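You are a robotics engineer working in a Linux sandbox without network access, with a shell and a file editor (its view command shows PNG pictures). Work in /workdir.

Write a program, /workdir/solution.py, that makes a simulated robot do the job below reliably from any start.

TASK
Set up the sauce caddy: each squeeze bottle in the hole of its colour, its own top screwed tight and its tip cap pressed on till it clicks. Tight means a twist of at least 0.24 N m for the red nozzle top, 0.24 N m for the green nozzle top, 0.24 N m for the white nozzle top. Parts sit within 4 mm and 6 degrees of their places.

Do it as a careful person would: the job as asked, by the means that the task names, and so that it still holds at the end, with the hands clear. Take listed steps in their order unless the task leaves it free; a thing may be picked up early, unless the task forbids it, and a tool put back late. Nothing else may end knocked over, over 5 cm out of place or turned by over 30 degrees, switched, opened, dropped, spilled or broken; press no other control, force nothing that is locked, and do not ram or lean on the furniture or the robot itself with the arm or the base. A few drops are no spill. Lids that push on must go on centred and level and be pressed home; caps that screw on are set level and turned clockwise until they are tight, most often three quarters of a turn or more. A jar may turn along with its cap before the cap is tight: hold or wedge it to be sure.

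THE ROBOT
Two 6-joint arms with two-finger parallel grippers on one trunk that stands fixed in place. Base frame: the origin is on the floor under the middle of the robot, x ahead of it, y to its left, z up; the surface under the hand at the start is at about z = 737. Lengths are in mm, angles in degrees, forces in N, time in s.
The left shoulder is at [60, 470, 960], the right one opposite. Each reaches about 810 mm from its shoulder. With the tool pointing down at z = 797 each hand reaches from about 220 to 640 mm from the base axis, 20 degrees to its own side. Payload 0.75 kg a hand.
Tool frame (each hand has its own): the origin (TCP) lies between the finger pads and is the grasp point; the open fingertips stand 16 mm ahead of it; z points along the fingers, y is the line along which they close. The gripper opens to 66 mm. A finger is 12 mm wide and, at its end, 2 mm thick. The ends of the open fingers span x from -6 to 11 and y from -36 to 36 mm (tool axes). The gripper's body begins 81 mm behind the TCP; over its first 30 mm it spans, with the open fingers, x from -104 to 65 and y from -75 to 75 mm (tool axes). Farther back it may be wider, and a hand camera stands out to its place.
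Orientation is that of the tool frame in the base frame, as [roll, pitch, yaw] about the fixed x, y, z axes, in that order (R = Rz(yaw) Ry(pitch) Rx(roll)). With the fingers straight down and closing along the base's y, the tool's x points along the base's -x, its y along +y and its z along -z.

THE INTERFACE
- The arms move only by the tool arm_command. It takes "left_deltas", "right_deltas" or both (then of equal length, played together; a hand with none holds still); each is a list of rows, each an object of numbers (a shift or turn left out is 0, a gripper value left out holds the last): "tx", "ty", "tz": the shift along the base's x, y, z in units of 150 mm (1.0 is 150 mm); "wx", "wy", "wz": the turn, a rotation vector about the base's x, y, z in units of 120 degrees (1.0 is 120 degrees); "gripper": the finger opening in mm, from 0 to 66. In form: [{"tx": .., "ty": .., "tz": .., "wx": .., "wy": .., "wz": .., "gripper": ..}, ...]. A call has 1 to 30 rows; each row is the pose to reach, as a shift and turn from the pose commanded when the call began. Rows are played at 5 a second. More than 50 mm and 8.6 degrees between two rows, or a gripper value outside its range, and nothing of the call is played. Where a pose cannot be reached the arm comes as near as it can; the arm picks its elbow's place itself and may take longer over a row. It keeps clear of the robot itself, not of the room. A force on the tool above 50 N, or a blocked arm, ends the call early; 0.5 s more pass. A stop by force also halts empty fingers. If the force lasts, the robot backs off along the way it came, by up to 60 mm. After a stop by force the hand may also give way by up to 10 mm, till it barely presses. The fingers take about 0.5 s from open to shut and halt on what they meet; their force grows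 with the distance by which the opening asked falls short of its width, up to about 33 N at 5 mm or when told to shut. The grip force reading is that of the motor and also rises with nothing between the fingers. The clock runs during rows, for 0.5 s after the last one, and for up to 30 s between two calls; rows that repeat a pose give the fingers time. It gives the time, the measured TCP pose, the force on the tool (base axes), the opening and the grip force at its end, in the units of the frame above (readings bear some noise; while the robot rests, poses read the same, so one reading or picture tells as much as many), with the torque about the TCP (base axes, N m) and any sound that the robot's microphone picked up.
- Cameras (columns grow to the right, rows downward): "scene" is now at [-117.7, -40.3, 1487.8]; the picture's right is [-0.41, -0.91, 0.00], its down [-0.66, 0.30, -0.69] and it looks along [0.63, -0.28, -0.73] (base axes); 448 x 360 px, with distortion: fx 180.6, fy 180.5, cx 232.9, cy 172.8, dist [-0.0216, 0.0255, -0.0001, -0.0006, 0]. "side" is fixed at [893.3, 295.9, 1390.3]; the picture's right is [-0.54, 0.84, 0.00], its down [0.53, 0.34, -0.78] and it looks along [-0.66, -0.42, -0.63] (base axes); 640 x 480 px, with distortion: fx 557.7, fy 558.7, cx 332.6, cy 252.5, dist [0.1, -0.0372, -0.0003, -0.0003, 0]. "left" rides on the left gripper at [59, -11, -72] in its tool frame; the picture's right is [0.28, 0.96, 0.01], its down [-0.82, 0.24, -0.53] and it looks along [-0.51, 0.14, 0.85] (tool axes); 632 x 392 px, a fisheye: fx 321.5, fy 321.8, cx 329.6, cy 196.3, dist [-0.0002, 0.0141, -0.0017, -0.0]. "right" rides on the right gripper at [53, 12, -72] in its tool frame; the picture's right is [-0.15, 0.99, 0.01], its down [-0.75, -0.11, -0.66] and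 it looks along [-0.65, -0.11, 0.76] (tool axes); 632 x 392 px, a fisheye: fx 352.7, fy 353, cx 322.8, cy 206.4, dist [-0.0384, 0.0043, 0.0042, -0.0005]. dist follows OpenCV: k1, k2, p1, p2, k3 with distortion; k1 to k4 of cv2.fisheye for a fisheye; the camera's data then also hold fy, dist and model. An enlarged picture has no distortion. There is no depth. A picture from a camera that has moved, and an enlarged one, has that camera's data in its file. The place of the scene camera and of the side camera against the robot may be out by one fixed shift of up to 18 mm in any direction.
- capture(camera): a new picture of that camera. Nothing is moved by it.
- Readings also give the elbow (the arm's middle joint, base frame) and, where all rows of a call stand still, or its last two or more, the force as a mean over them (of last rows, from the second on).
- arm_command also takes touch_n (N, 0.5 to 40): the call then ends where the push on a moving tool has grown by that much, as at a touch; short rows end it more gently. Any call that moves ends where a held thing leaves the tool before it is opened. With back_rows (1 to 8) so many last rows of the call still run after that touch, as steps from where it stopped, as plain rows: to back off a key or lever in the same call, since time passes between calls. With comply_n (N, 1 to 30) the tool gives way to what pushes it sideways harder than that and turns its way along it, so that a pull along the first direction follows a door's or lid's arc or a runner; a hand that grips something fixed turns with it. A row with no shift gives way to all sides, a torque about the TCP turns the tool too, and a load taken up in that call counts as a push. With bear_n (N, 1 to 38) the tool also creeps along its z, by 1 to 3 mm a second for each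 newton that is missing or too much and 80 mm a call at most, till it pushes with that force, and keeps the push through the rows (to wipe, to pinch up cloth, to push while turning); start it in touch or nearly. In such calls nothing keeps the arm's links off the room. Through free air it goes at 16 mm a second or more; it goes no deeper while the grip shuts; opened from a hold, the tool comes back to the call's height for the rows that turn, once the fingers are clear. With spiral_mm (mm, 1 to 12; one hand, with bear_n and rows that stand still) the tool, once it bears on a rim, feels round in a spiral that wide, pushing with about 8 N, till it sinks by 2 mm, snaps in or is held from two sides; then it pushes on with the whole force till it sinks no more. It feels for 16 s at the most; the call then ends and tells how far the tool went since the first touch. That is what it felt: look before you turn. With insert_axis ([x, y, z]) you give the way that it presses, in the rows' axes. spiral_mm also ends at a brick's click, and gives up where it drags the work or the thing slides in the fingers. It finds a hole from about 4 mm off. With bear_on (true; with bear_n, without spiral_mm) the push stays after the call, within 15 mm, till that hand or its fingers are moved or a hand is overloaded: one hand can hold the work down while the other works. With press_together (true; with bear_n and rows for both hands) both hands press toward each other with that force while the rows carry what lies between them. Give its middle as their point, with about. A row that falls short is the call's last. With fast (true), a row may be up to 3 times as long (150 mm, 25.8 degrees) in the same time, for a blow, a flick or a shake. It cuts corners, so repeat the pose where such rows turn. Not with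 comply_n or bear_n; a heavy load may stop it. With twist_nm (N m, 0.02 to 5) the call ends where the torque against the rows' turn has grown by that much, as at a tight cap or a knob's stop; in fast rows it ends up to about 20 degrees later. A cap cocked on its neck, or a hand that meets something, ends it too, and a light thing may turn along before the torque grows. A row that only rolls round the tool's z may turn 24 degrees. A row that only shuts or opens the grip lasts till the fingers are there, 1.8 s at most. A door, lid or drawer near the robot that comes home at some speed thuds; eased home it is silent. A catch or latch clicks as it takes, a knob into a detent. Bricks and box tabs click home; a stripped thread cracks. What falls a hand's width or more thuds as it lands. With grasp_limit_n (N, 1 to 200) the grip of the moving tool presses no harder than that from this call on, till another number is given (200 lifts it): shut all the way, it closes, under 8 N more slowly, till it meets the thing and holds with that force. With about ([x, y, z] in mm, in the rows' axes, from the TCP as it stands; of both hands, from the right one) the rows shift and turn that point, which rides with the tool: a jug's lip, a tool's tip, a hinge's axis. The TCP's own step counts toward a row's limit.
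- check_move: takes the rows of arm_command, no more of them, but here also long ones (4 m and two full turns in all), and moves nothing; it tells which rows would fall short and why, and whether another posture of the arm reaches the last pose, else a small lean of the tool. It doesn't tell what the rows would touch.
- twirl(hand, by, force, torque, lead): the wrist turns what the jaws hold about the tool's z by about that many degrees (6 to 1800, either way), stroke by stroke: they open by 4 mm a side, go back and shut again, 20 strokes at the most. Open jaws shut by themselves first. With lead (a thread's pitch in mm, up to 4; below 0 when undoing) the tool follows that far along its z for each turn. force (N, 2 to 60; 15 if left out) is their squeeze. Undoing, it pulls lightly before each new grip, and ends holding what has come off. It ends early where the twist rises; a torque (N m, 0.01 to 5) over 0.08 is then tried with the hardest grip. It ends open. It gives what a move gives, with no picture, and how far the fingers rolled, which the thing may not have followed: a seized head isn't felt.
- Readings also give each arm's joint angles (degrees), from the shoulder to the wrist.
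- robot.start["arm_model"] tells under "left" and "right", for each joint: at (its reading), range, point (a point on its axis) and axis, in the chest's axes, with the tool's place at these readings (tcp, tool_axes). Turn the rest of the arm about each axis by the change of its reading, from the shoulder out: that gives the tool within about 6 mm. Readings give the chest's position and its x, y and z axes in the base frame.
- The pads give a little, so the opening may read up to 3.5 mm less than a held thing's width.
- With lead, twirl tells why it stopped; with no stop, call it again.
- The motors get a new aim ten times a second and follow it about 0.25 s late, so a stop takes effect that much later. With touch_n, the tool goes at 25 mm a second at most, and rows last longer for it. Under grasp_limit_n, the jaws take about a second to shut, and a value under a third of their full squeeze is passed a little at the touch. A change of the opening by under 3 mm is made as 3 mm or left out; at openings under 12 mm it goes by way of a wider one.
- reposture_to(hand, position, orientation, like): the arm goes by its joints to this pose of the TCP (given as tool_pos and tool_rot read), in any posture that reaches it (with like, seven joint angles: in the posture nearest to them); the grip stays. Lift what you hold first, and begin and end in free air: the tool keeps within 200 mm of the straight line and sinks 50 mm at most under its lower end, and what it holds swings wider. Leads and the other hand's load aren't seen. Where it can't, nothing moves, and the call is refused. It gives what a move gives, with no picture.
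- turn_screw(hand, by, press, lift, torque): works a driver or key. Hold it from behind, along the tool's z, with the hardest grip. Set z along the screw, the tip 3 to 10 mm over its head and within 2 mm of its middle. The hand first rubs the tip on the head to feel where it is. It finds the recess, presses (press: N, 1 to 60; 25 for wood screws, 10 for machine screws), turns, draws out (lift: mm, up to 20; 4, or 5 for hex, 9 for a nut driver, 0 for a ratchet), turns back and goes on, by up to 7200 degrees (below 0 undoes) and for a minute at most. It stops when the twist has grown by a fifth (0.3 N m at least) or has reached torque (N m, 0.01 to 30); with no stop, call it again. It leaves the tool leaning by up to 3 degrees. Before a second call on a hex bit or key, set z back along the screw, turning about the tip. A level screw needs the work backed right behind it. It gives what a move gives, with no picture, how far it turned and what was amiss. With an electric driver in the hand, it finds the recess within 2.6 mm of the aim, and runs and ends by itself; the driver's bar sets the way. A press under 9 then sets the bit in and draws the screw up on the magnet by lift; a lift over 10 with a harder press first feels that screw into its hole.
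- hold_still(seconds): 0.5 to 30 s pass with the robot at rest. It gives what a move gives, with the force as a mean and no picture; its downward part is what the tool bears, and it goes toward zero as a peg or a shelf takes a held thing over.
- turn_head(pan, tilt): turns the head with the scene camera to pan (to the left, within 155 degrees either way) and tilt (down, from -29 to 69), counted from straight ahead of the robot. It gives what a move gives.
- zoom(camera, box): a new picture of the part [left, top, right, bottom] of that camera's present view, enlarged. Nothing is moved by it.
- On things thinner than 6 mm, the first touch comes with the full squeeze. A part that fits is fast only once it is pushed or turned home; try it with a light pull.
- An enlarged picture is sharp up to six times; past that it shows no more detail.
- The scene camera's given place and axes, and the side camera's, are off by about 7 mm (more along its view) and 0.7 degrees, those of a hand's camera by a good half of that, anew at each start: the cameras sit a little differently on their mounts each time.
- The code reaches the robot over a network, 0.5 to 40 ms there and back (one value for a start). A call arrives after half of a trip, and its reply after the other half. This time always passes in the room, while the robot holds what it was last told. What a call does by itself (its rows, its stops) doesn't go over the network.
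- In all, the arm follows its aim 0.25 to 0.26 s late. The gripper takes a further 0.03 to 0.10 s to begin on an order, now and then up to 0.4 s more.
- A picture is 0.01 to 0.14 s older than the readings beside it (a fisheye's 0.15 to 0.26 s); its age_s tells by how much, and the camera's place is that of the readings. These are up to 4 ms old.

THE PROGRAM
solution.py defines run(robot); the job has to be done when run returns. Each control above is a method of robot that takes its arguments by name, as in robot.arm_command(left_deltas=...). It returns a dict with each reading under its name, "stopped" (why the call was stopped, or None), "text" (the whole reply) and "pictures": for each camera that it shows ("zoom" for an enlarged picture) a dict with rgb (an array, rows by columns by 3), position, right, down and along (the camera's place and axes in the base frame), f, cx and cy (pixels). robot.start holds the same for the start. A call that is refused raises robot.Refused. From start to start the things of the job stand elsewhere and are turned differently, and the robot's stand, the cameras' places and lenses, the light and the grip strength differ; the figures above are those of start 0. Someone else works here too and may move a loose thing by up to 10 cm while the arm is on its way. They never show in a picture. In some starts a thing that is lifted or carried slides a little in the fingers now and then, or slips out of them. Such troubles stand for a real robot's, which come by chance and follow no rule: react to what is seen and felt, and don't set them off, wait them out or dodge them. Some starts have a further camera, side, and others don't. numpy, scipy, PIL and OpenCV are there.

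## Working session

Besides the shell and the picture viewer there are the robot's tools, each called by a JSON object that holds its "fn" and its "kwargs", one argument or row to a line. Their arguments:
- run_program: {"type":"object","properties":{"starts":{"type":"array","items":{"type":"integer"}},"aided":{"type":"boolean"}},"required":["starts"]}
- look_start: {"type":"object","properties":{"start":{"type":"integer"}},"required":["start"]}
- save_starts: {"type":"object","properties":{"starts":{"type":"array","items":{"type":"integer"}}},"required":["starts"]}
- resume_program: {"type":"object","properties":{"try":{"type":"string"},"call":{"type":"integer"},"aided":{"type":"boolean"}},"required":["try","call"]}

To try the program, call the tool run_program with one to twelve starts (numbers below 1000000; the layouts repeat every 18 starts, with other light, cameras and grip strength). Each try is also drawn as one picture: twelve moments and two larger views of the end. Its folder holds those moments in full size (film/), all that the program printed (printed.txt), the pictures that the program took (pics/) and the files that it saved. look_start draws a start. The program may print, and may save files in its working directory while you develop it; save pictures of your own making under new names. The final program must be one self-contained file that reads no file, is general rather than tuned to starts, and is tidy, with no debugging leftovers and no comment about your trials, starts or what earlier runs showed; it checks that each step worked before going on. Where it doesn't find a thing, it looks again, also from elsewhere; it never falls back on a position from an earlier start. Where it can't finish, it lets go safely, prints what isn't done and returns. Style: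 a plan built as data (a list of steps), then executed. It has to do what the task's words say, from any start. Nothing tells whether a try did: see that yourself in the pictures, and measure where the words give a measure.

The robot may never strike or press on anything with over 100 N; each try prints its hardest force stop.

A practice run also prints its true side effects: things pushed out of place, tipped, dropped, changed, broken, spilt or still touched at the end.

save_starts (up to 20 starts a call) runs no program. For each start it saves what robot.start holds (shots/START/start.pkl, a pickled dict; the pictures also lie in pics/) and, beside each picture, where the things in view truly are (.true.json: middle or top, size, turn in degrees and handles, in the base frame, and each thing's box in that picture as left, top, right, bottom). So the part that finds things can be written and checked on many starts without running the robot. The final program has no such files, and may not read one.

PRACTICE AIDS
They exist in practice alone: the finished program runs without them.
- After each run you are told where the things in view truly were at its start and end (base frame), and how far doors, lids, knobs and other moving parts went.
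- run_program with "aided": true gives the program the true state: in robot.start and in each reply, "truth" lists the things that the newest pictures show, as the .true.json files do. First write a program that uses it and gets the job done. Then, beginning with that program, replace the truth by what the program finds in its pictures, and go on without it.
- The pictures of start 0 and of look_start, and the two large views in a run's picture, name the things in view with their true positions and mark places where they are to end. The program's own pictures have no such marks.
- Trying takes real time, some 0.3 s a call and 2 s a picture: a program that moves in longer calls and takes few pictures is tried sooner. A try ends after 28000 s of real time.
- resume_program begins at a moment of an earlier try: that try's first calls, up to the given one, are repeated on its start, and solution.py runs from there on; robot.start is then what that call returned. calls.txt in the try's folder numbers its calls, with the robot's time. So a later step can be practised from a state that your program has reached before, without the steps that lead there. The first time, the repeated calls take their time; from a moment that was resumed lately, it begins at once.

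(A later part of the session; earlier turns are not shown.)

View /workdir/dev/side0.png

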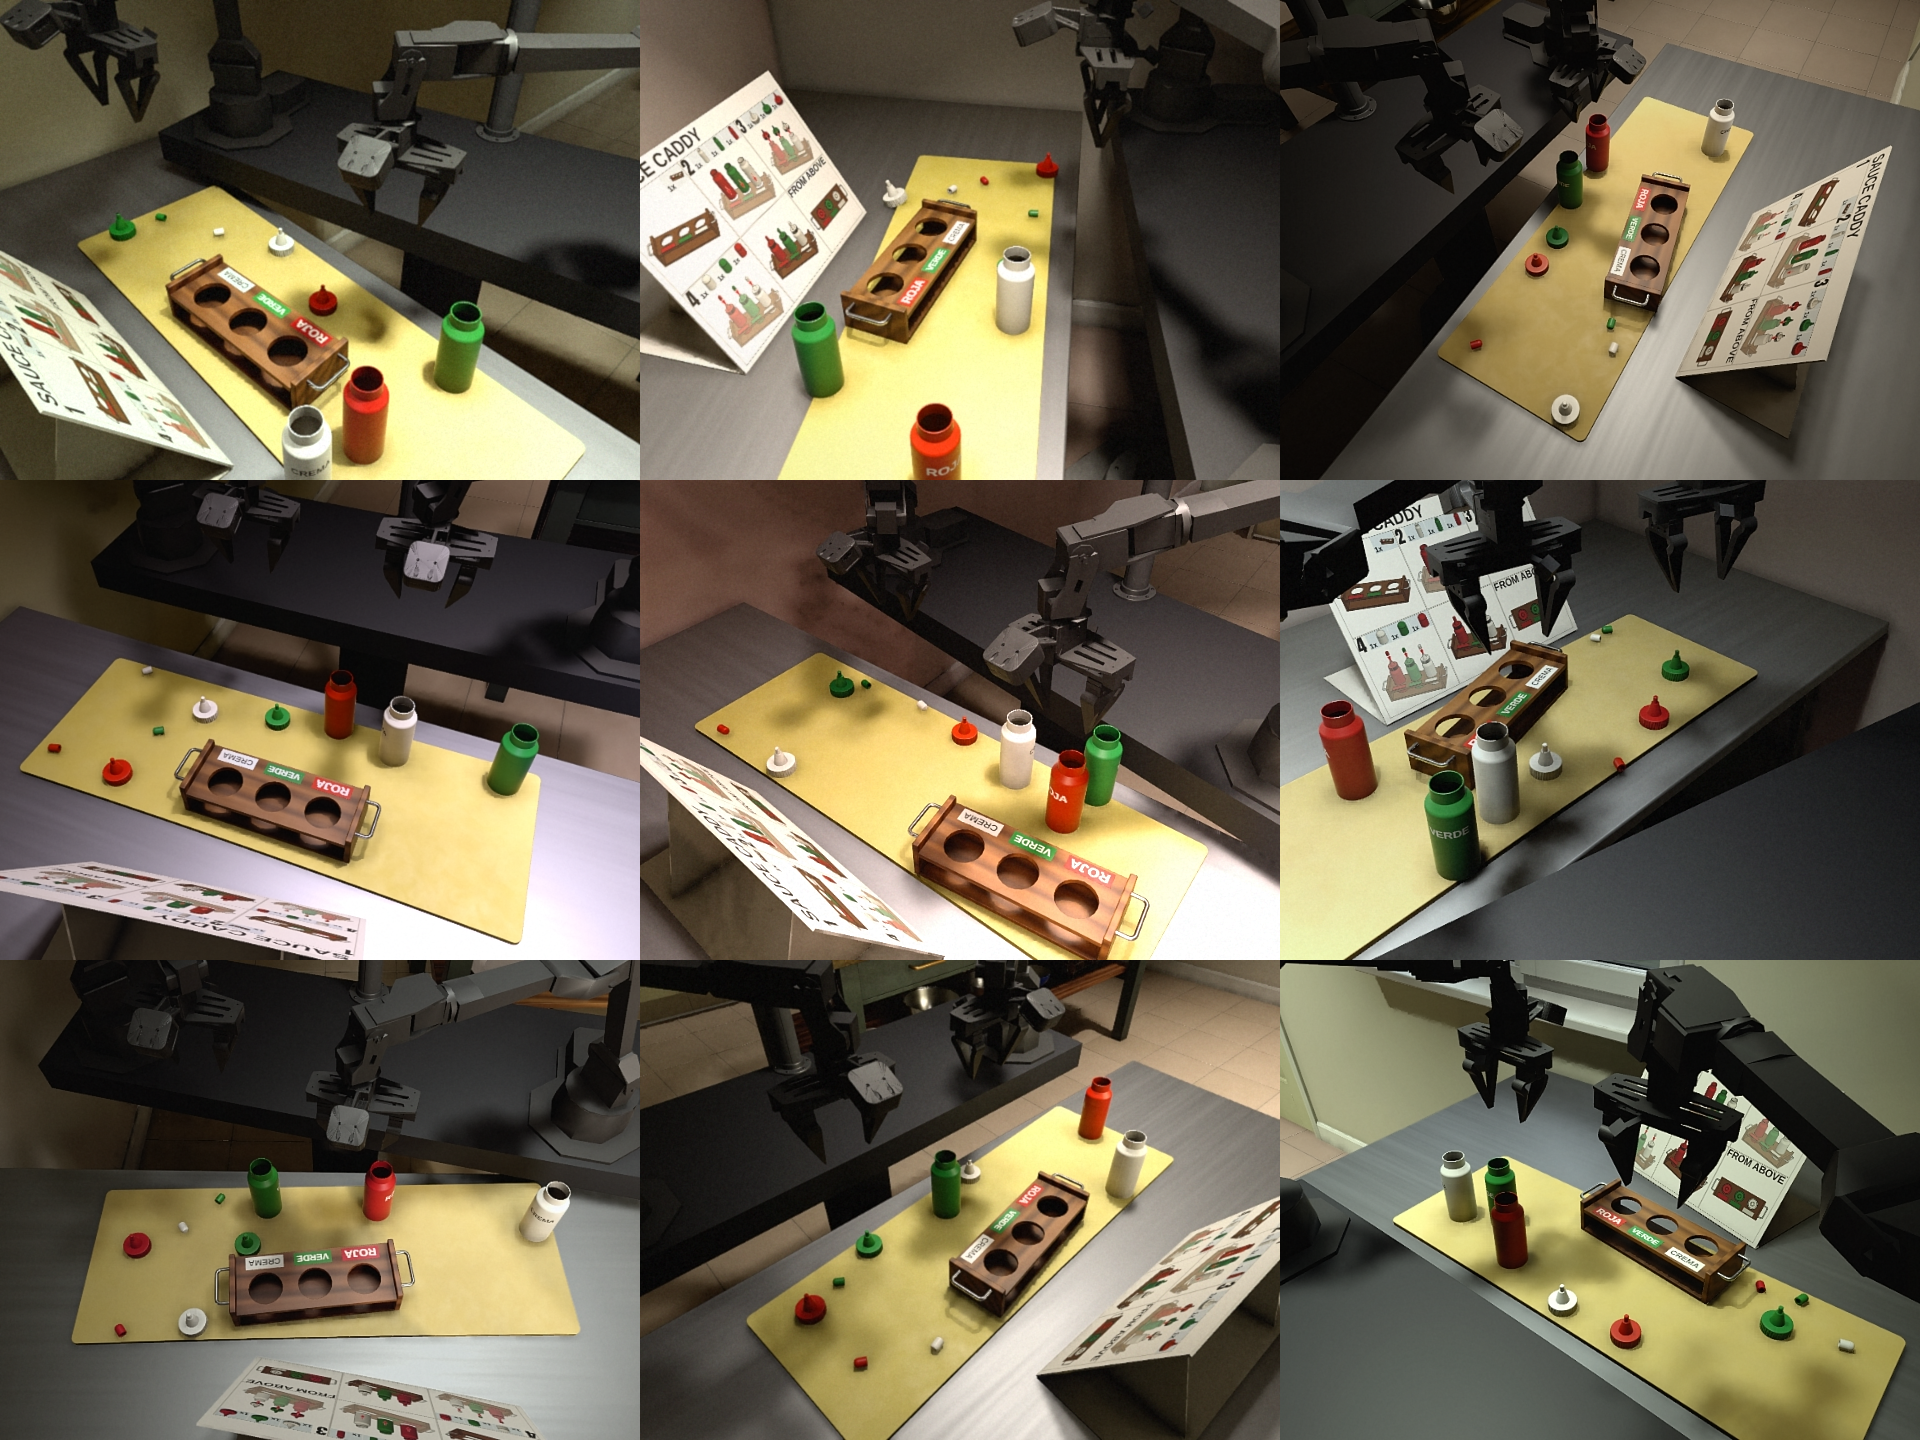

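View /workdir/dev/side1.png

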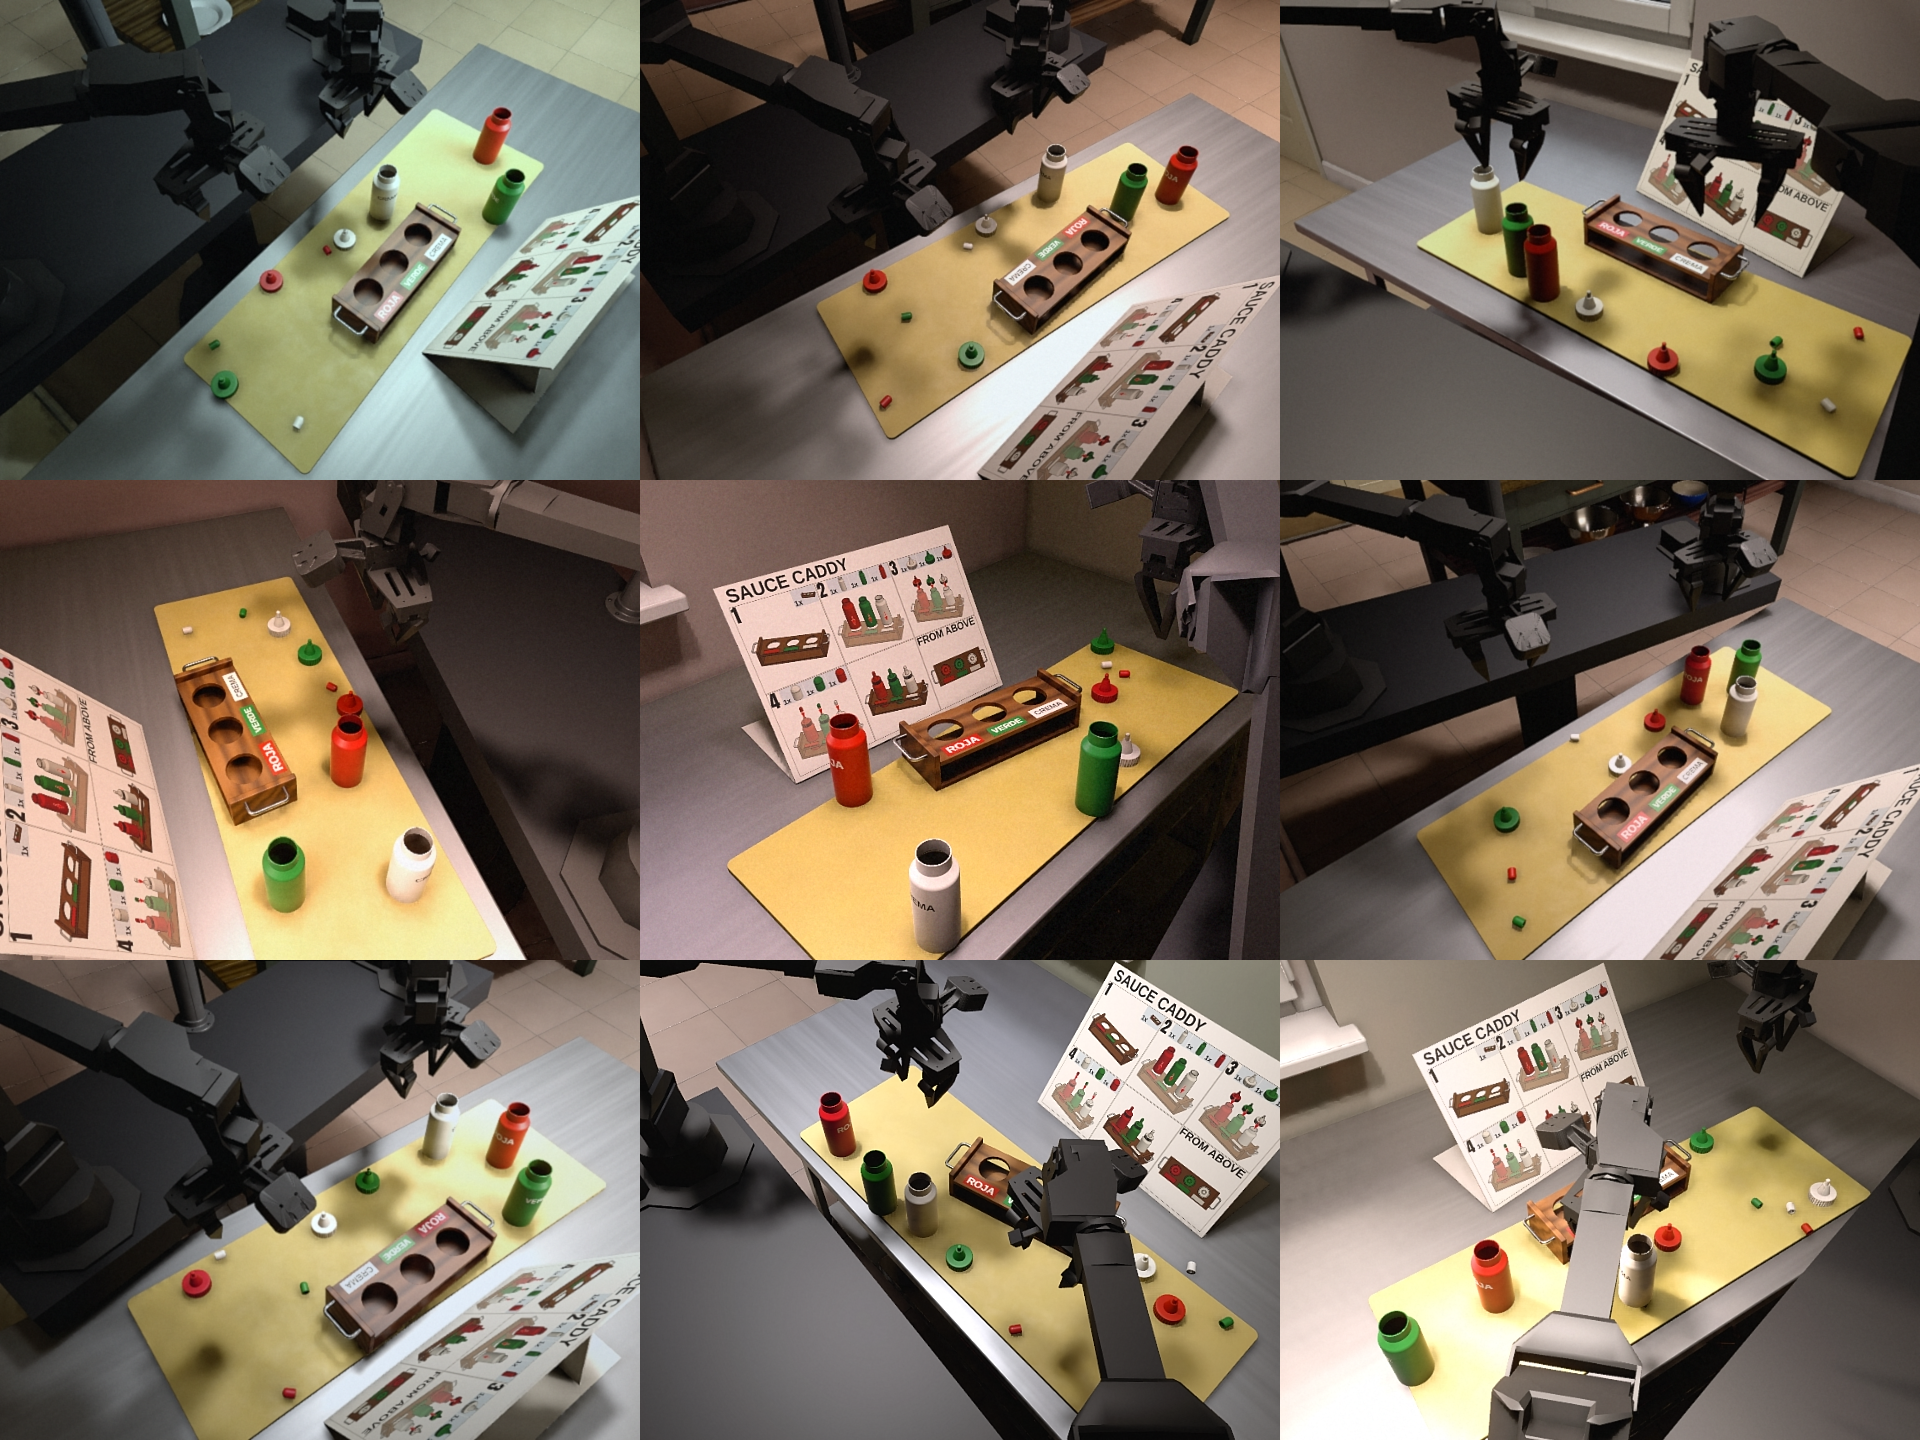

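```bash
cd /workdir; cat shots/17/pics/000_side.true.json; echo; cat shots/17/pics/000_right.true.json; echo;  cat shots/17/pics/000_scene.true.json
```

```text
{"time_s": 0.0, "things": [{"name": "wooden sauce caddy", "centre": [513.0, -151.0, 779.0], "size": [334.0, 104.0, 66.0], "yaw": -100.0, "tilt": 0, "foot_top_z": [746.0, 812.0], "box": [242, 179, 411, 305]}, {"name": "red squeeze bottle", "centre": [518.0, 111.0, 812.0], "size": [54.0, 54.0, 132.0], "yaw": -179.0, "tilt": 0, "foot_top_z": [746.0, 878.0], "box": [190, 279, 235, 354]}, {"name": "green squeeze bottle", "centre": [517.0, 268.0, 812.0], "size": [54.0, 54.0, 132.0], "yaw": 151.0, "tilt": 0, "foot_top_z": [746.0, 878.0], "box": [97, 350, 156, 427]}, {"name": "white squeeze bottle", "centre": [364.0, -44.0, 812.0], "size": [54.0, 54.0, 132.0], "yaw": 146.0, "tilt": 0, "foot_top_z": [746.0, 878.0], "box": [338, 274, 377, 348]}, {"name": "red nozzle top", "centre": [391.0, -161.0, 770.0], "size": [46.0, 46.0, 47.0], "yaw": -160.0, "tilt": 0, "foot_top_z": [746.0, 793.0], "box": [373, 263, 401, 292]}, {"name": "red tip cap", "centre": [232.0, -340.0, 753.0], "size": [14.0, 14.0, 19.0], "yaw": 154.0, "tilt": 90, "foot_top_z": [746.0, 760.0], "box": [521, 263, 534, 275]}, {"name": "green nozzle top", "centre": [490.0, -392.0, 770.0], "size": [46.0, 46.0, 47.0], "yaw": -125.0, "tilt": 0, "foot_top_z": [746.0, 793.0], "box": [409, 166, 434, 194]}, {"name": "green tip cap", "centre": [326.0, -332.0, 753.0], "size": [14.0, 14.0, 19.0], "yaw": 168.0, "tilt": 90, "foot_top_z": [746.0, 760.0], "box": [471, 238, 483, 249]}, {"name": "white nozzle top", "centre": [251.0, -426.0, 770.0], "size": [46.0, 46.0, 47.0], "yaw": 176.0, "tilt": 0, "foot_top_z": [746.0, 793.0], "box": [528, 219, 557, 247]}, {"name": "white tip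 cap", "centre": [276.0, -363.0, 753.0], "size": [14.0, 14.0, 19.0], "yaw": 130.0, "tilt": 90, "foot_top_z": [746.0, 760.0], "box": [506, 242, 516, 254]}, {"name": "yellow drying board", "centre": [431.0, -124.0, 741.0], "size": [840.0, 300.0, 10.0], "yaw": -104.0, "tilt": 0, "foot_top_z": [736.0, 746.0], "box": [86, 145, 594, 487]}, {"name": "brown carton back bottom flap", "centre": [330.0, -115.0, 605.0], "handles": [[284.0, -116.0, 605.0]], "moves": "turns", "axis": [-0.75, -0.66, 0.0], "pivot": [355.0, -143.0, 605.0], "now": 0.0, "shut_open": [90.0, 0.0], "box": [427, 365, 455, 384]}, {"name": "sauce caddy leaflet", "centre": [748.0, -219.0, 869.0], "size": [420.0, 193.0, 265.0], "yaw": -94.0, "tilt": 0, "foot_top_z": [736.0, 1002.0], "box": [131, 2, 365, 253]}]}
{"time_s": 0.0, "things": [{"name": "wooden sauce caddy", "centre": [513.0, -151.0, 779.0], "size": [334.0, 104.0, 66.0], "yaw": -100.0, "tilt": 0, "foot_top_z": [746.0, 812.0], "box": [399, 45, 657, 186]}, {"name": "red squeeze bottle", "centre": [518.0, 111.0, 812.0], "size": [54.0, 54.0, 132.0], "yaw": -179.0, "tilt": 0, "foot_top_z": [746.0, 878.0], "box": [648, 86, 694, 162]}, {"name": "green squeeze bottle", "centre": [517.0, 268.0, 812.0], "size": [54.0, 54.0, 132.0], "yaw": 151.0, "tilt": 0, "foot_top_z": [746.0, 878.0]}, {"name": "white squeeze bottle", "centre": [364.0, -44.0, 812.0], "size": [54.0, 54.0, 132.0], "yaw": 146.0, "tilt": 0, "foot_top_z": [746.0, 878.0], "box": [567, -66, 676, 52]}, {"name": "red nozzle top", "centre": [391.0, -161.0, 770.0], "size": [46.0, 46.0, 47.0], "yaw": -160.0, "tilt": 0, "foot_top_z": [746.0, 793.0], "box": [502, -24, 562, 39]}, {"name": "red tip cap", "centre": [232.0, -340.0, 753.0], "size": [14.0, 14.0, 19.0], "yaw": 154.0, "tilt": 90, "foot_top_z": [746.0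, 760.0], "box": [318, -153, 341, -133]}, {"name": "green nozzle top", "centre": [490.0, -392.0, 770.0], "size": [46.0, 46.0, 47.0], "yaw": -125.0, "tilt": 0, "foot_top_z": [746.0, 793.0], "box": [302, 90, 348, 137]}, {"name": "green tip cap", "centre": [326.0, -332.0, 753.0], "size": [14.0, 14.0, 19.0], "yaw": 168.0, "tilt": 90, "foot_top_z": [746.0, 760.0], "box": [349, -65, 369, -43]}, {"name": "white nozzle top", "centre": [251.0, -426.0, 770.0], "size": [46.0, 46.0, 47.0], "yaw": 176.0, "tilt": 0, "foot_top_z": [746.0, 793.0], "box": [202, -130, 266, -78]}, {"name": "white tip cap", "centre": [276.0, -363.0, 753.0], "size": [14.0, 14.0, 19.0], "yaw": 130.0, "tilt": 90, "foot_top_z": [746.0, 760.0], "box": [301, -109, 326, -88]}, {"name": "yellow drying board", "centre": [431.0, -124.0, 741.0], "size": [840.0, 300.0, 10.0], "yaw": -104.0, "tilt": 0, "foot_top_z": [736.0, 746.0], "box": [92, -131, 696, 187]}, {"name": "brown carton back bottom flap", "centre": [330.0, -115.0, 605.0], "handles": [[284.0, -116.0, 605.0]], "moves": "turns", "axis": [-0.75, -0.66, 0.0], "pivot": [355.0, -143.0, 605.0], "now": 0.0, "shut_open": [90.0, 0.0]}, {"name": "sauce caddy leaflet", "centre": [748.0, -219.0, 869.0], "size": [420.0, 193.0, 265.0], "yaw": -94.0, "tilt": 0, "foot_top_z": [736.0, 1002.0], "box": [318, 205, 626, 459]}]}
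{"time_s": 0.0, "things": [{"name": "wooden sauce caddy", "centre": [513.0, -151.0, 779.0], "size": [334.0, 104.0, 66.0], "yaw": -100.0, "tilt": 0, "foot_top_z": [746.0, 812.0], "box": [217, 131, 307, 170]}, {"name": "red squeeze bottle", "centre": [518.0, 111.0, 812.0], "size": [54.0, 54.0, 132.0], "yaw": -179.0, "tilt": 0, "foot_top_z": [746.0, 878.0], "box": [181, 127, 199, 162]}, {"name": "green squeeze bottle", "centre": [517.0, 268.0, 812.0], "size": [54.0, 54.0, 132.0], "yaw": 151.0, "tilt": 0, "foot_top_z": [746.0, 878.0], "box": [136, 129, 158, 164]}, {"name": "white squeeze bottle", "centre": [364.0, -44.0, 812.0], "size": [54.0, 54.0, 132.0], "yaw": 146.0, "tilt": 0, "foot_top_z": [746.0, 878.0], "box": [227, 159, 244, 194]}, {"name": "red nozzle top", "centre": [391.0, -161.0, 770.0], "size": [46.0, 46.0, 47.0], "yaw": -160.0, "tilt": 0, "foot_top_z": [746.0, 793.0], "box": [260, 172, 274, 187]}, {"name": "red tip cap", "centre": [232.0, -340.0, 753.0], "size": [14.0, 14.0, 19.0], "yaw": 154.0, "tilt": 90, "foot_top_z": [746.0, 760.0], "box": [327, 215, 332, 222]}, {"name": "green nozzle top", "centre": [490.0, -392.0, 770.0], "size": [46.0, 46.0, 47.0], "yaw": -125.0, "tilt": 0, "foot_top_z": [746.0, 793.0], "box": [318, 150, 330, 163]}, {"name": "green tip cap", "centre": [326.0, -332.0, 753.0], "size": [14.0, 14.0, 19.0], "yaw": 168.0, "tilt": 90, "foot_top_z": [746.0, 760.0], "box": [318, 191, 322, 197]}, {"name": "white nozzle top", "centre": [251.0, -426.0, 770.0], "size": [46.0, 46.0, 47.0], "yaw": 176.0, "tilt": 0, "foot_top_z": [746.0, 793.0], "box": [346, 204, 362, 219]}, {"name": "white tip cap", "centre": [276.0, -363.0, 753.0], "size": [14.0, 14.0, 19.0], "yaw": 130.0, "tilt": 90, "foot_top_z": [746.0, 760.0], "box": [329, 203, 335, 210]}, {"name":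 "yellow drying board", "centre": [431.0, -124.0, 741.0], "size": [840.0, 300.0, 10.0], "yaw": -104.0, "tilt": 0, "foot_top_z": [736.0, 746.0], "box": [134, 131, 379, 223]}, {"name": "brown carton back bottom flap", "centre": [330.0, -115.0, 605.0], "handles": [[284.0, -116.0, 605.0]], "moves": "turns", "axis": [-0.75, -0.66, 0.0], "pivot": [355.0, -143.0, 605.0], "now": 0.0, "shut_open": [90.0, 0.0]}, {"name": "sauce caddy leaflet", "centre": [748.0, -219.0, 869.0], "size": [420.0, 193.0, 265.0], "yaw": -94.0, "tilt": 0, "foot_top_z": [736.0, 1002.0], "box": [221, 52, 333, 133]}]}
```

```bash
cd /workdir; cat > solution.py <<'E'
import numpy as np, os, time
def run(robot):
    print(os.getcwd(), [a for a in dir(robot) if not a.startswith('_')])
    print(robot.start.get('truth'))
    r=robot.zoom(camera='scene',box=[160,108,250,180]); print(r['text']); print({k:(v if k!='rgb' else v.shape) for k,v in r['pictures']['zoom'].items()})
    r=robot.zoom(camera='side',box=[100,195,240,260]); print({k:(v if k!='rgb' else v.shape) for k,v in r['pictures']['zoom'].items()})
    r=robot.zoom(camera='side',box=[410,290,510,400])
    r=robot.zoom(camera='side',box=[160,250,360,415])
    r=robot.zoom(camera='left',box=[160,15,265,90]); print({k:(v if k!='rgb' else v.shape) for k,v in r['pictures']['zoom'].items()})
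    r=robot.arm_command(right_deltas=[dict(tx=-0.1*i,tz=-0.08*i,ty=-0.03*i) for i in range(1,11)]); print(r['text']); print(r.keys(), r['pictures'].keys())
    r=robot.capture(camera='right'); print(r['text'], r.keys())
    r=robot.hold_still(seconds=1); print(r['text'])
    r=robot.check_move(right_deltas=[dict(tx=2,ty=2)]); print(r['text'], r.keys())
    r=robot.arm_command(right_deltas=[dict(gripper=0)]*2); print(r['text'])
    r=robot.capture(camera='right')
    r=robot.turn_head(pan=0,tilt=50); print(r['text'], r['pictures'].keys())
E
```

```text
(no output)
```

{"fn": "run_program", "kwargs": {
  "starts": [0],
  "aided": true
}}

```text
start 0: the program ran to its end; ended at 7 s after 12 calls; force stops 0; side effects: none; picture: runs/002_start0/film.png
truly, at the start (base frame, mm): wooden sauce caddy middle [468.0, -115.0, 780.0], turned -99.0 degrees; red squeeze bottle middle [530.0, 109.0, 813.0], turned -104.0 degrees; green squeeze bottle middle [370.0, 162.0, 813.0], turned -96.0 degrees; white squeeze bottle middle [612.0, 82.0, 813.0], turned 138.0 degrees; red nozzle top middle [350.0, -72.0, 770.0], turned -143.0 degrees; red tip cap middle [408.0, -294.0, 754.0], turned 54.0 degrees; green nozzle top middle [391.0, -493.0, 770.0], turned -129.0 degrees; green tip cap middle [321.0, -468.0, 754.0], turned 103.0 degrees; white nozzle top middle [266.0, -218.0, 770.0], turned 95.0 degrees; white tip cap middle [297.0, -342.0, 754.0], turned 141.0 degrees; yellow drying board middle [415.0, -99.0, 742.0], turned -104.0 degrees; sauce caddy leaflet middle [680.0, -240.0, 869.0], turned -104.0 degrees
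truly, at the end (base frame, mm): wooden sauce caddy middle [468.0, -115.0, 780.0], turned -99.0 degrees; red squeeze bottle middle [530.0, 109.0, 813.0], turned -104.0 degrees; green squeeze bottle middle [370.0, 162.0, 813.0], turned -96.0 degrees; white squeeze bottle middle [612.0, 82.0, 813.0], turned 138.0 degrees; red nozzle top middle [350.0, -72.0, 770.0], turned -143.0 degrees; red tip cap middle [408.0, -294.0, 754.0], turned 54.0 degrees; green nozzle top middle [391.0, -493.0, 770.0], turned -129.0 degrees; green tip cap middle [321.0, -468.0, 754.0], turned 103.0 degrees; white nozzle top middle [266.0, -218.0, 770.0], turned 95.0 degrees; white tip cap middle [297.0, -342.0, 754.0], turned 141.0 degrees; yellow drying board middle [415.0, -99.0, 742.0], turned -104.0 degrees; sauce caddy leaflet middle [680.0, -240.0, 869.0], turned -104.0 degrees
[179.2, -0.5, 180.0]
left_force: [-1.6, 3.0, -2.8]
left_mean force: [-2.12, 3.33, -1.68]
left_torque: [-0.27, -0.11, -0.01]
left_grip_width: 66.0
left_grip_force: 0.1
left_joint angles: [55.6, 34.7, 0.0, 54.9, 0.0, 91.4, 55.5]
left_elbow: [184.0, 288.0, 1173.1]
right_tool_pos: [286.9, -390.0, 943.3]
right_tool_rot: [-179.8, -1.0, -179.9]
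right_force: [8.6, 2.3, 1.1]
right_mean force: [9.37, 2.28, 1.4]
right_torque: [-0.1, 0.3, 0.03]
right_grip_width: 66.0
right_grip_force: 0.1
right_joint angles: [19.3, -16.8, 0.0, 130.7, 0.1, 67.2, 19.1]
right_elbow: [31.7, -479.9, 1264.0]
chest position: [-0.1, -0.3, 960.0]
chest axes: [[1.0, 0.0, 0.0], [0.0, 1.0, 0.0], [0.0, 0.0, 1.0]]
head pan, tilt: [-24.3, 46.6]
right hand would fall short: row 1 (row 1: the arm is stretched; short by 74.0 mm and 0.0 degrees; no clear posture reaches the last pose from here) dict_keys(['stopped', 'text', 'right hand would fall short', 'truth', 'pictures'])
time_s: 5.5
left_tool_pos: [351.6, 43.7, 974.8]
left_tool_rot: [179.2, -0.5, 180.0]
left_force: [-1.4, 3.2, -2.6]
left_mean force: [-2.01, 3.14, -1.55]
left_torque: [-0.24, -0.11, -0.03]
left_grip_width: 66.0
left_grip_force: 0.0
left_joint angles: [55.6, 34.7, 0.0, 54.9, 0.0, 91.4, 55.5]
left_elbow: [184.0, 288.0, 1173.1]
right_tool_pos: [286.8, -390.1, 943.1]
right_tool_rot: [-179.7, -1.1, -179.9]
right_force: [7.6, 1.9, -1.2]
right_mean force: [8.57, 2.19, 0.06]
right_torque: [0.0, -0.03, 0.01]
right_grip_width: 0.0
right_grip_force: 22.8
right_joint angles: [19.3, -16.8, 0.0, 130.7, 0.1, 67.2, 19.1]
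right_elbow: [31.7, -479.9, 1264.0]
right joints allow a turn about the tool's z of: [150.0, -190.0]
chest position: [-0.1, -0.3, 960.0]
chest axes: [[1.0, 0.0, 0.0], [0.0, 1.0, 0.0], [0.0, 0.0, 1.0]]
head pan, tilt: [-24.3, 46.6]
time_s: 6.8
left_tool_pos: [351.6, 43.7, 974.8]
left_tool_rot: [179.2, -0.5, 180.0]
left_force: [-1.6, 2.7, -1.4]
left_torque: [-0.25, -0.12, -0.02]
left_grip_width: 66.0
left_grip_force: 0.1
left_joint angles: [55.6, 34.7, 0.0, 54.9, 0.0, 91.4, 55.5]
left_elbow: [184.0, 288.0, 1173.1]
right_tool_pos: [286.7, -389.9, 943.1]
right_tool_rot: [-179.7, -1.0, -179.9]
right_force: [8.1, 2.8, 0.1]
right_torque: [-0.01, 0.16, -0.02]
right_grip_width: 0.0
right_grip_force: 23.2
right_joint angles: [19.4, -16.8, 0.0, 130.7, 0.1, 67.2, 19.2]
right_elbow: [31.7, -479.9, 1264.0]
chest position: [-0.1, -0.3, 960.0]
chest axes: [[1.0, 0.0, 0.0], [0.0, 1.0, 0.0], [0.0, 0.0, 1.0]]
head pan, tilt: [0.0, 50.1] dict_keys([])
```

```bash
cd /workdir; ls -R runs/002_start0; cat runs/002_start0/calls.txt; head -c 3500 runs/002_start0/printed.txt | cut -c1-700; grep -n "position\|dict_keys" runs/002_start0/printed.txt | cut -c1-900 | grep -v chest
```

```text
runs/002_start0:
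calls.txt
film
film.png
pics
printed.txt
solution.py

runs/002_start0/film:
00_0s.png
01_0s.png
02_0s.png
03_6s.png
04_6s.png
05_6s.png
06_6s.png
07_6s.png
08_6s.png
09_7s.png
10_7s.png
11_7s.png

runs/002_start0/pics:
000_left.json
000_left.png
000_right.json
000_right.png
000_scene.json
000_scene.png
000_side.json
000_side.png
001_zoom.json
001_zoom.png
002_zoom.json
002_zoom.png
003_zoom.json
003_zoom.png
004_zoom.json
004_zoom.png
005_zoom.json
005_zoom.png
007_right.json
007_right.png
012_right.json
012_right.png
1 0.0 s zoom
2 0.1 s zoom
3 0.1 s zoom
4 0.1 s zoom
5 0.1 s zoom
6 2.6 s arm_command
7 2.7 s capture
8 4.2 s hold_still
9 4.2 s check_move
10 5.5 s arm_command
11 5.5 s capture
12 6.8 s turn_head
/workdir/runs/002_start0 ['Refused', 'start']
[{'name': 'wooden sauce caddy', 'centre': [468.0, -115.0, 780.0], 'size': [334.0, 104.0, 66.0], 'yaw': -99.0, 'tilt': 0, 'foot_top_z': [747.0, 813.0]}, {'name': 'red squeeze bottle', 'centre': [530.0, 109.0, 813.0], 'size': [54.0, 54.0, 132.0], 'yaw': -104.0, 'tilt': 0, 'foot_top_z': [747.0, 879.0]}, {'name': 'green squeeze bottle', 'centre': [370.0, 162.0, 813.0], 'size': [54.0, 54.0, 132.0], 'yaw': -96.0, 'tilt': 0, 'foot_top_z': [747.0, 879.0]}, {'name': 'white squeeze bottle', 'centre': [612.0, 82.0, 813.0], 'size': [54.0, 54.0, 132.0], 'yaw': 138.0, 'tilt': 0, 'foot_top_z': [747.0, 879.0]}, {'name': 'red nozzle top', 'centre': [350.0, -72.0, 770.0], 'size': [46.0, 46.0, 47.0], 'yaw': -1
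4.96 times; it has an f, cx and cy of its own
{'position': array([-117.7,  -40.4, 1487.8]), 'right': array([-0.4118, -0.9113,  0.    ]), 'down': array([-0.6618,  0.2991, -0.6874]), 'along': array([ 0.6264, -0.2831, -0.7263]), 'f': 895.5, 'cx': 362.6, 'cy': 322.3, 'age_s': 0.023, 'rgb': (358, 448, 3)}
{'position': array([ 893.3,  295.9, 1390.3]), 'right': array([-0.5411,  0.841 ,  0.    ]), 'down': array([ 0.5263,  0.3386, -0.78  ]), 'along': array([-0.6559, -0.4221, -0.6258]), 'f': 2611.0, 'cx': 1071.6, 'cy': 356.5, 'age_s': 0.108, 'rgb': (480, 640, 3)}
{'position': array([ 292.7,   31.9, 1047.5]), 'right': array([-0.2742,  0.9616,  0.0022]), 'down': array([0.8208, 0.2328, 0.5215]), 'along': array([ 0.5009,  0.1449, -0.8532]), 'f': 1406.1, 'cx': 929.0, 'cy': 1056.2, 'age_s': 0.221, 'rgb': (632, 632, 3)}
time_s: 2.6
left_tool_pos: [351.6, 43.7, 974.8]
left_tool_rot: [179.2, -0.5, 180.0]
left_force: [-2.0, 3.8, -1.0]
left_torque: [-0.29, -0.1, -0.01]
left_grip_width: 66.0
left_grip_force: 0.1
left_joint angles: [55.6, 34.7, 0.0, 54.9, 0.0, 91.4, 55.5]
left_elbow: [184.0, 288.0, 1173.1]
right_tool_pos: [287.4, -389.9, 943.7]
right_tool_rot: [-179.8, -1.0, -179.9]
right_force: [9.3, 2.4, 1.3]
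right_torque: [-0.14, 0.26, 0.05]
right_grip_width: 66.0
right_grip_force: 0.1
right_joint angles: [19.3, -16.7, 0.0, 130.6, 0.1, 67.3, 19.1]
right_elbow: [31.7, -479.9, 1264.0]
right joints allow a turn about the tool's z of: [150.0, -190.0]
chest position: [-0.1, -0.3, 960.0]
chest axes: [[1.0, 0.0, 0.0], [0.0, 1.0, 0.0], [0.0, 0.0, 1.0]]
head pan, tilt: [-24.3, 46.6]
dict_keys(['stopped', 'text', 'time_s', 'left_tool_pos', 'left_tool_rot', 'left_force', 'lef
4:{'position': array([-117.7,  -40.4, 1487.8]), 'right': array([-0.4118, -0.9113,  0.    ]), 'down': array([-0.6618,  0.2991, -0.6874]), 'along': array([ 0.6264, -0.2831, -0.7263]), 'f': 895.5, 'cx': 362.6, 'cy': 322.3, 'age_s': 0.023, 'rgb': (358, 448, 3)}
5:{'position': array([ 893.3,  295.9, 1390.3]), 'right': array([-0.5411,  0.841 ,  0.    ]), 'down': array([ 0.5263,  0.3386, -0.78  ]), 'along': array([-0.6559, -0.4221, -0.6258]), 'f': 2611.0, 'cx': 1071.6, 'cy': 356.5, 'age_s': 0.108, 'rgb': (480, 640, 3)}
6:{'position': array([ 292.7,   31.9, 1047.5]), 'right': array([-0.2742,  0.9616,  0.0022]), 'down': array([0.8208, 0.2328, 0.5215]), 'along': array([ 0.5009,  0.1449, -0.8532]), 'f': 1406.1, 'cx': 929.0, 'cy': 1056.2, 'age_s': 0.221, 'rgb': (632, 632, 3)}
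29:taken dict_keys(['stopped', 'text', 'taken', 'truth', 'pictures'])
52:right hand would fall short: row 1 (row 1: the arm is stretched; short by 74.0 mm and 0.0 degrees; no clear posture reaches the last pose from here) dict_keys(['stopped', 'text', 'right hand would fall short', 'truth', 'pictures'])
95:head pan, tilt: [0.0, 50.1] dict_keys([])
```

```bash
cd /workdir; cat > dev/mont.py <<'E'
import sys,cv2,numpy as np
# usage: mont.py out cols cellw files...
out,cols,w=sys.argv[1],int(sys.argv[2]),int(sys.argv[3]); ims=[]
for f in sys.argv[4:]:
    im=cv2.imread(f); s=w/max(im.shape[1],1); im=cv2.resize(im,None,fx=s,fy=s,interpolation=cv2.INTER_AREA if s<1 else cv2.INTER_CUBIC)
    cv2.putText(im,f.split('/')[-1][:-4],(3,14),0,0.45,(255,255,0),1); ims.append(im)
rows=[]
for i in range(0,len(ims),cols):
    r=ims[i:i+cols]; h=max(a.shape[0] for a in r); c=np.zeros((h,w*cols,3),np.uint8)
    for j,a in enumerate(r): c[:a.shape[0],j*w:j*w+min(w,a.shape[1])]=a[:,:w]
    rows.append(c)
cv2.imwrite(out,np.vstack(rows))
E
python3 dev/mont.py dev/m.png 3 600 runs/002_start0/pics/00[1-5]_zoom.png runs/002_start0/pics/007_right.png runs/002_start0/pics/012_right.png; sed -n 28p runs/002_start0/printed.txt
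```

```text
dict_keys(['stopped', 'text', 'time_s', 'left_tool_pos', 'left_tool_rot', 'left_force', 'left_torque', 'left_grip_width', 'left_grip_force', 'left_joint angles', 'left_elbow', 'right_tool_pos', 'right_tool_rot', 'right_force', 'right_torque', 'right_grip_width', 'right_grip_force', 'right_joint angles', 'right_elbow', "right joints allow a turn about the tool's z of", 'chest position', 'chest axes', 'head pan, tilt', 'truth', 'pictures']) dict_keys([])
```

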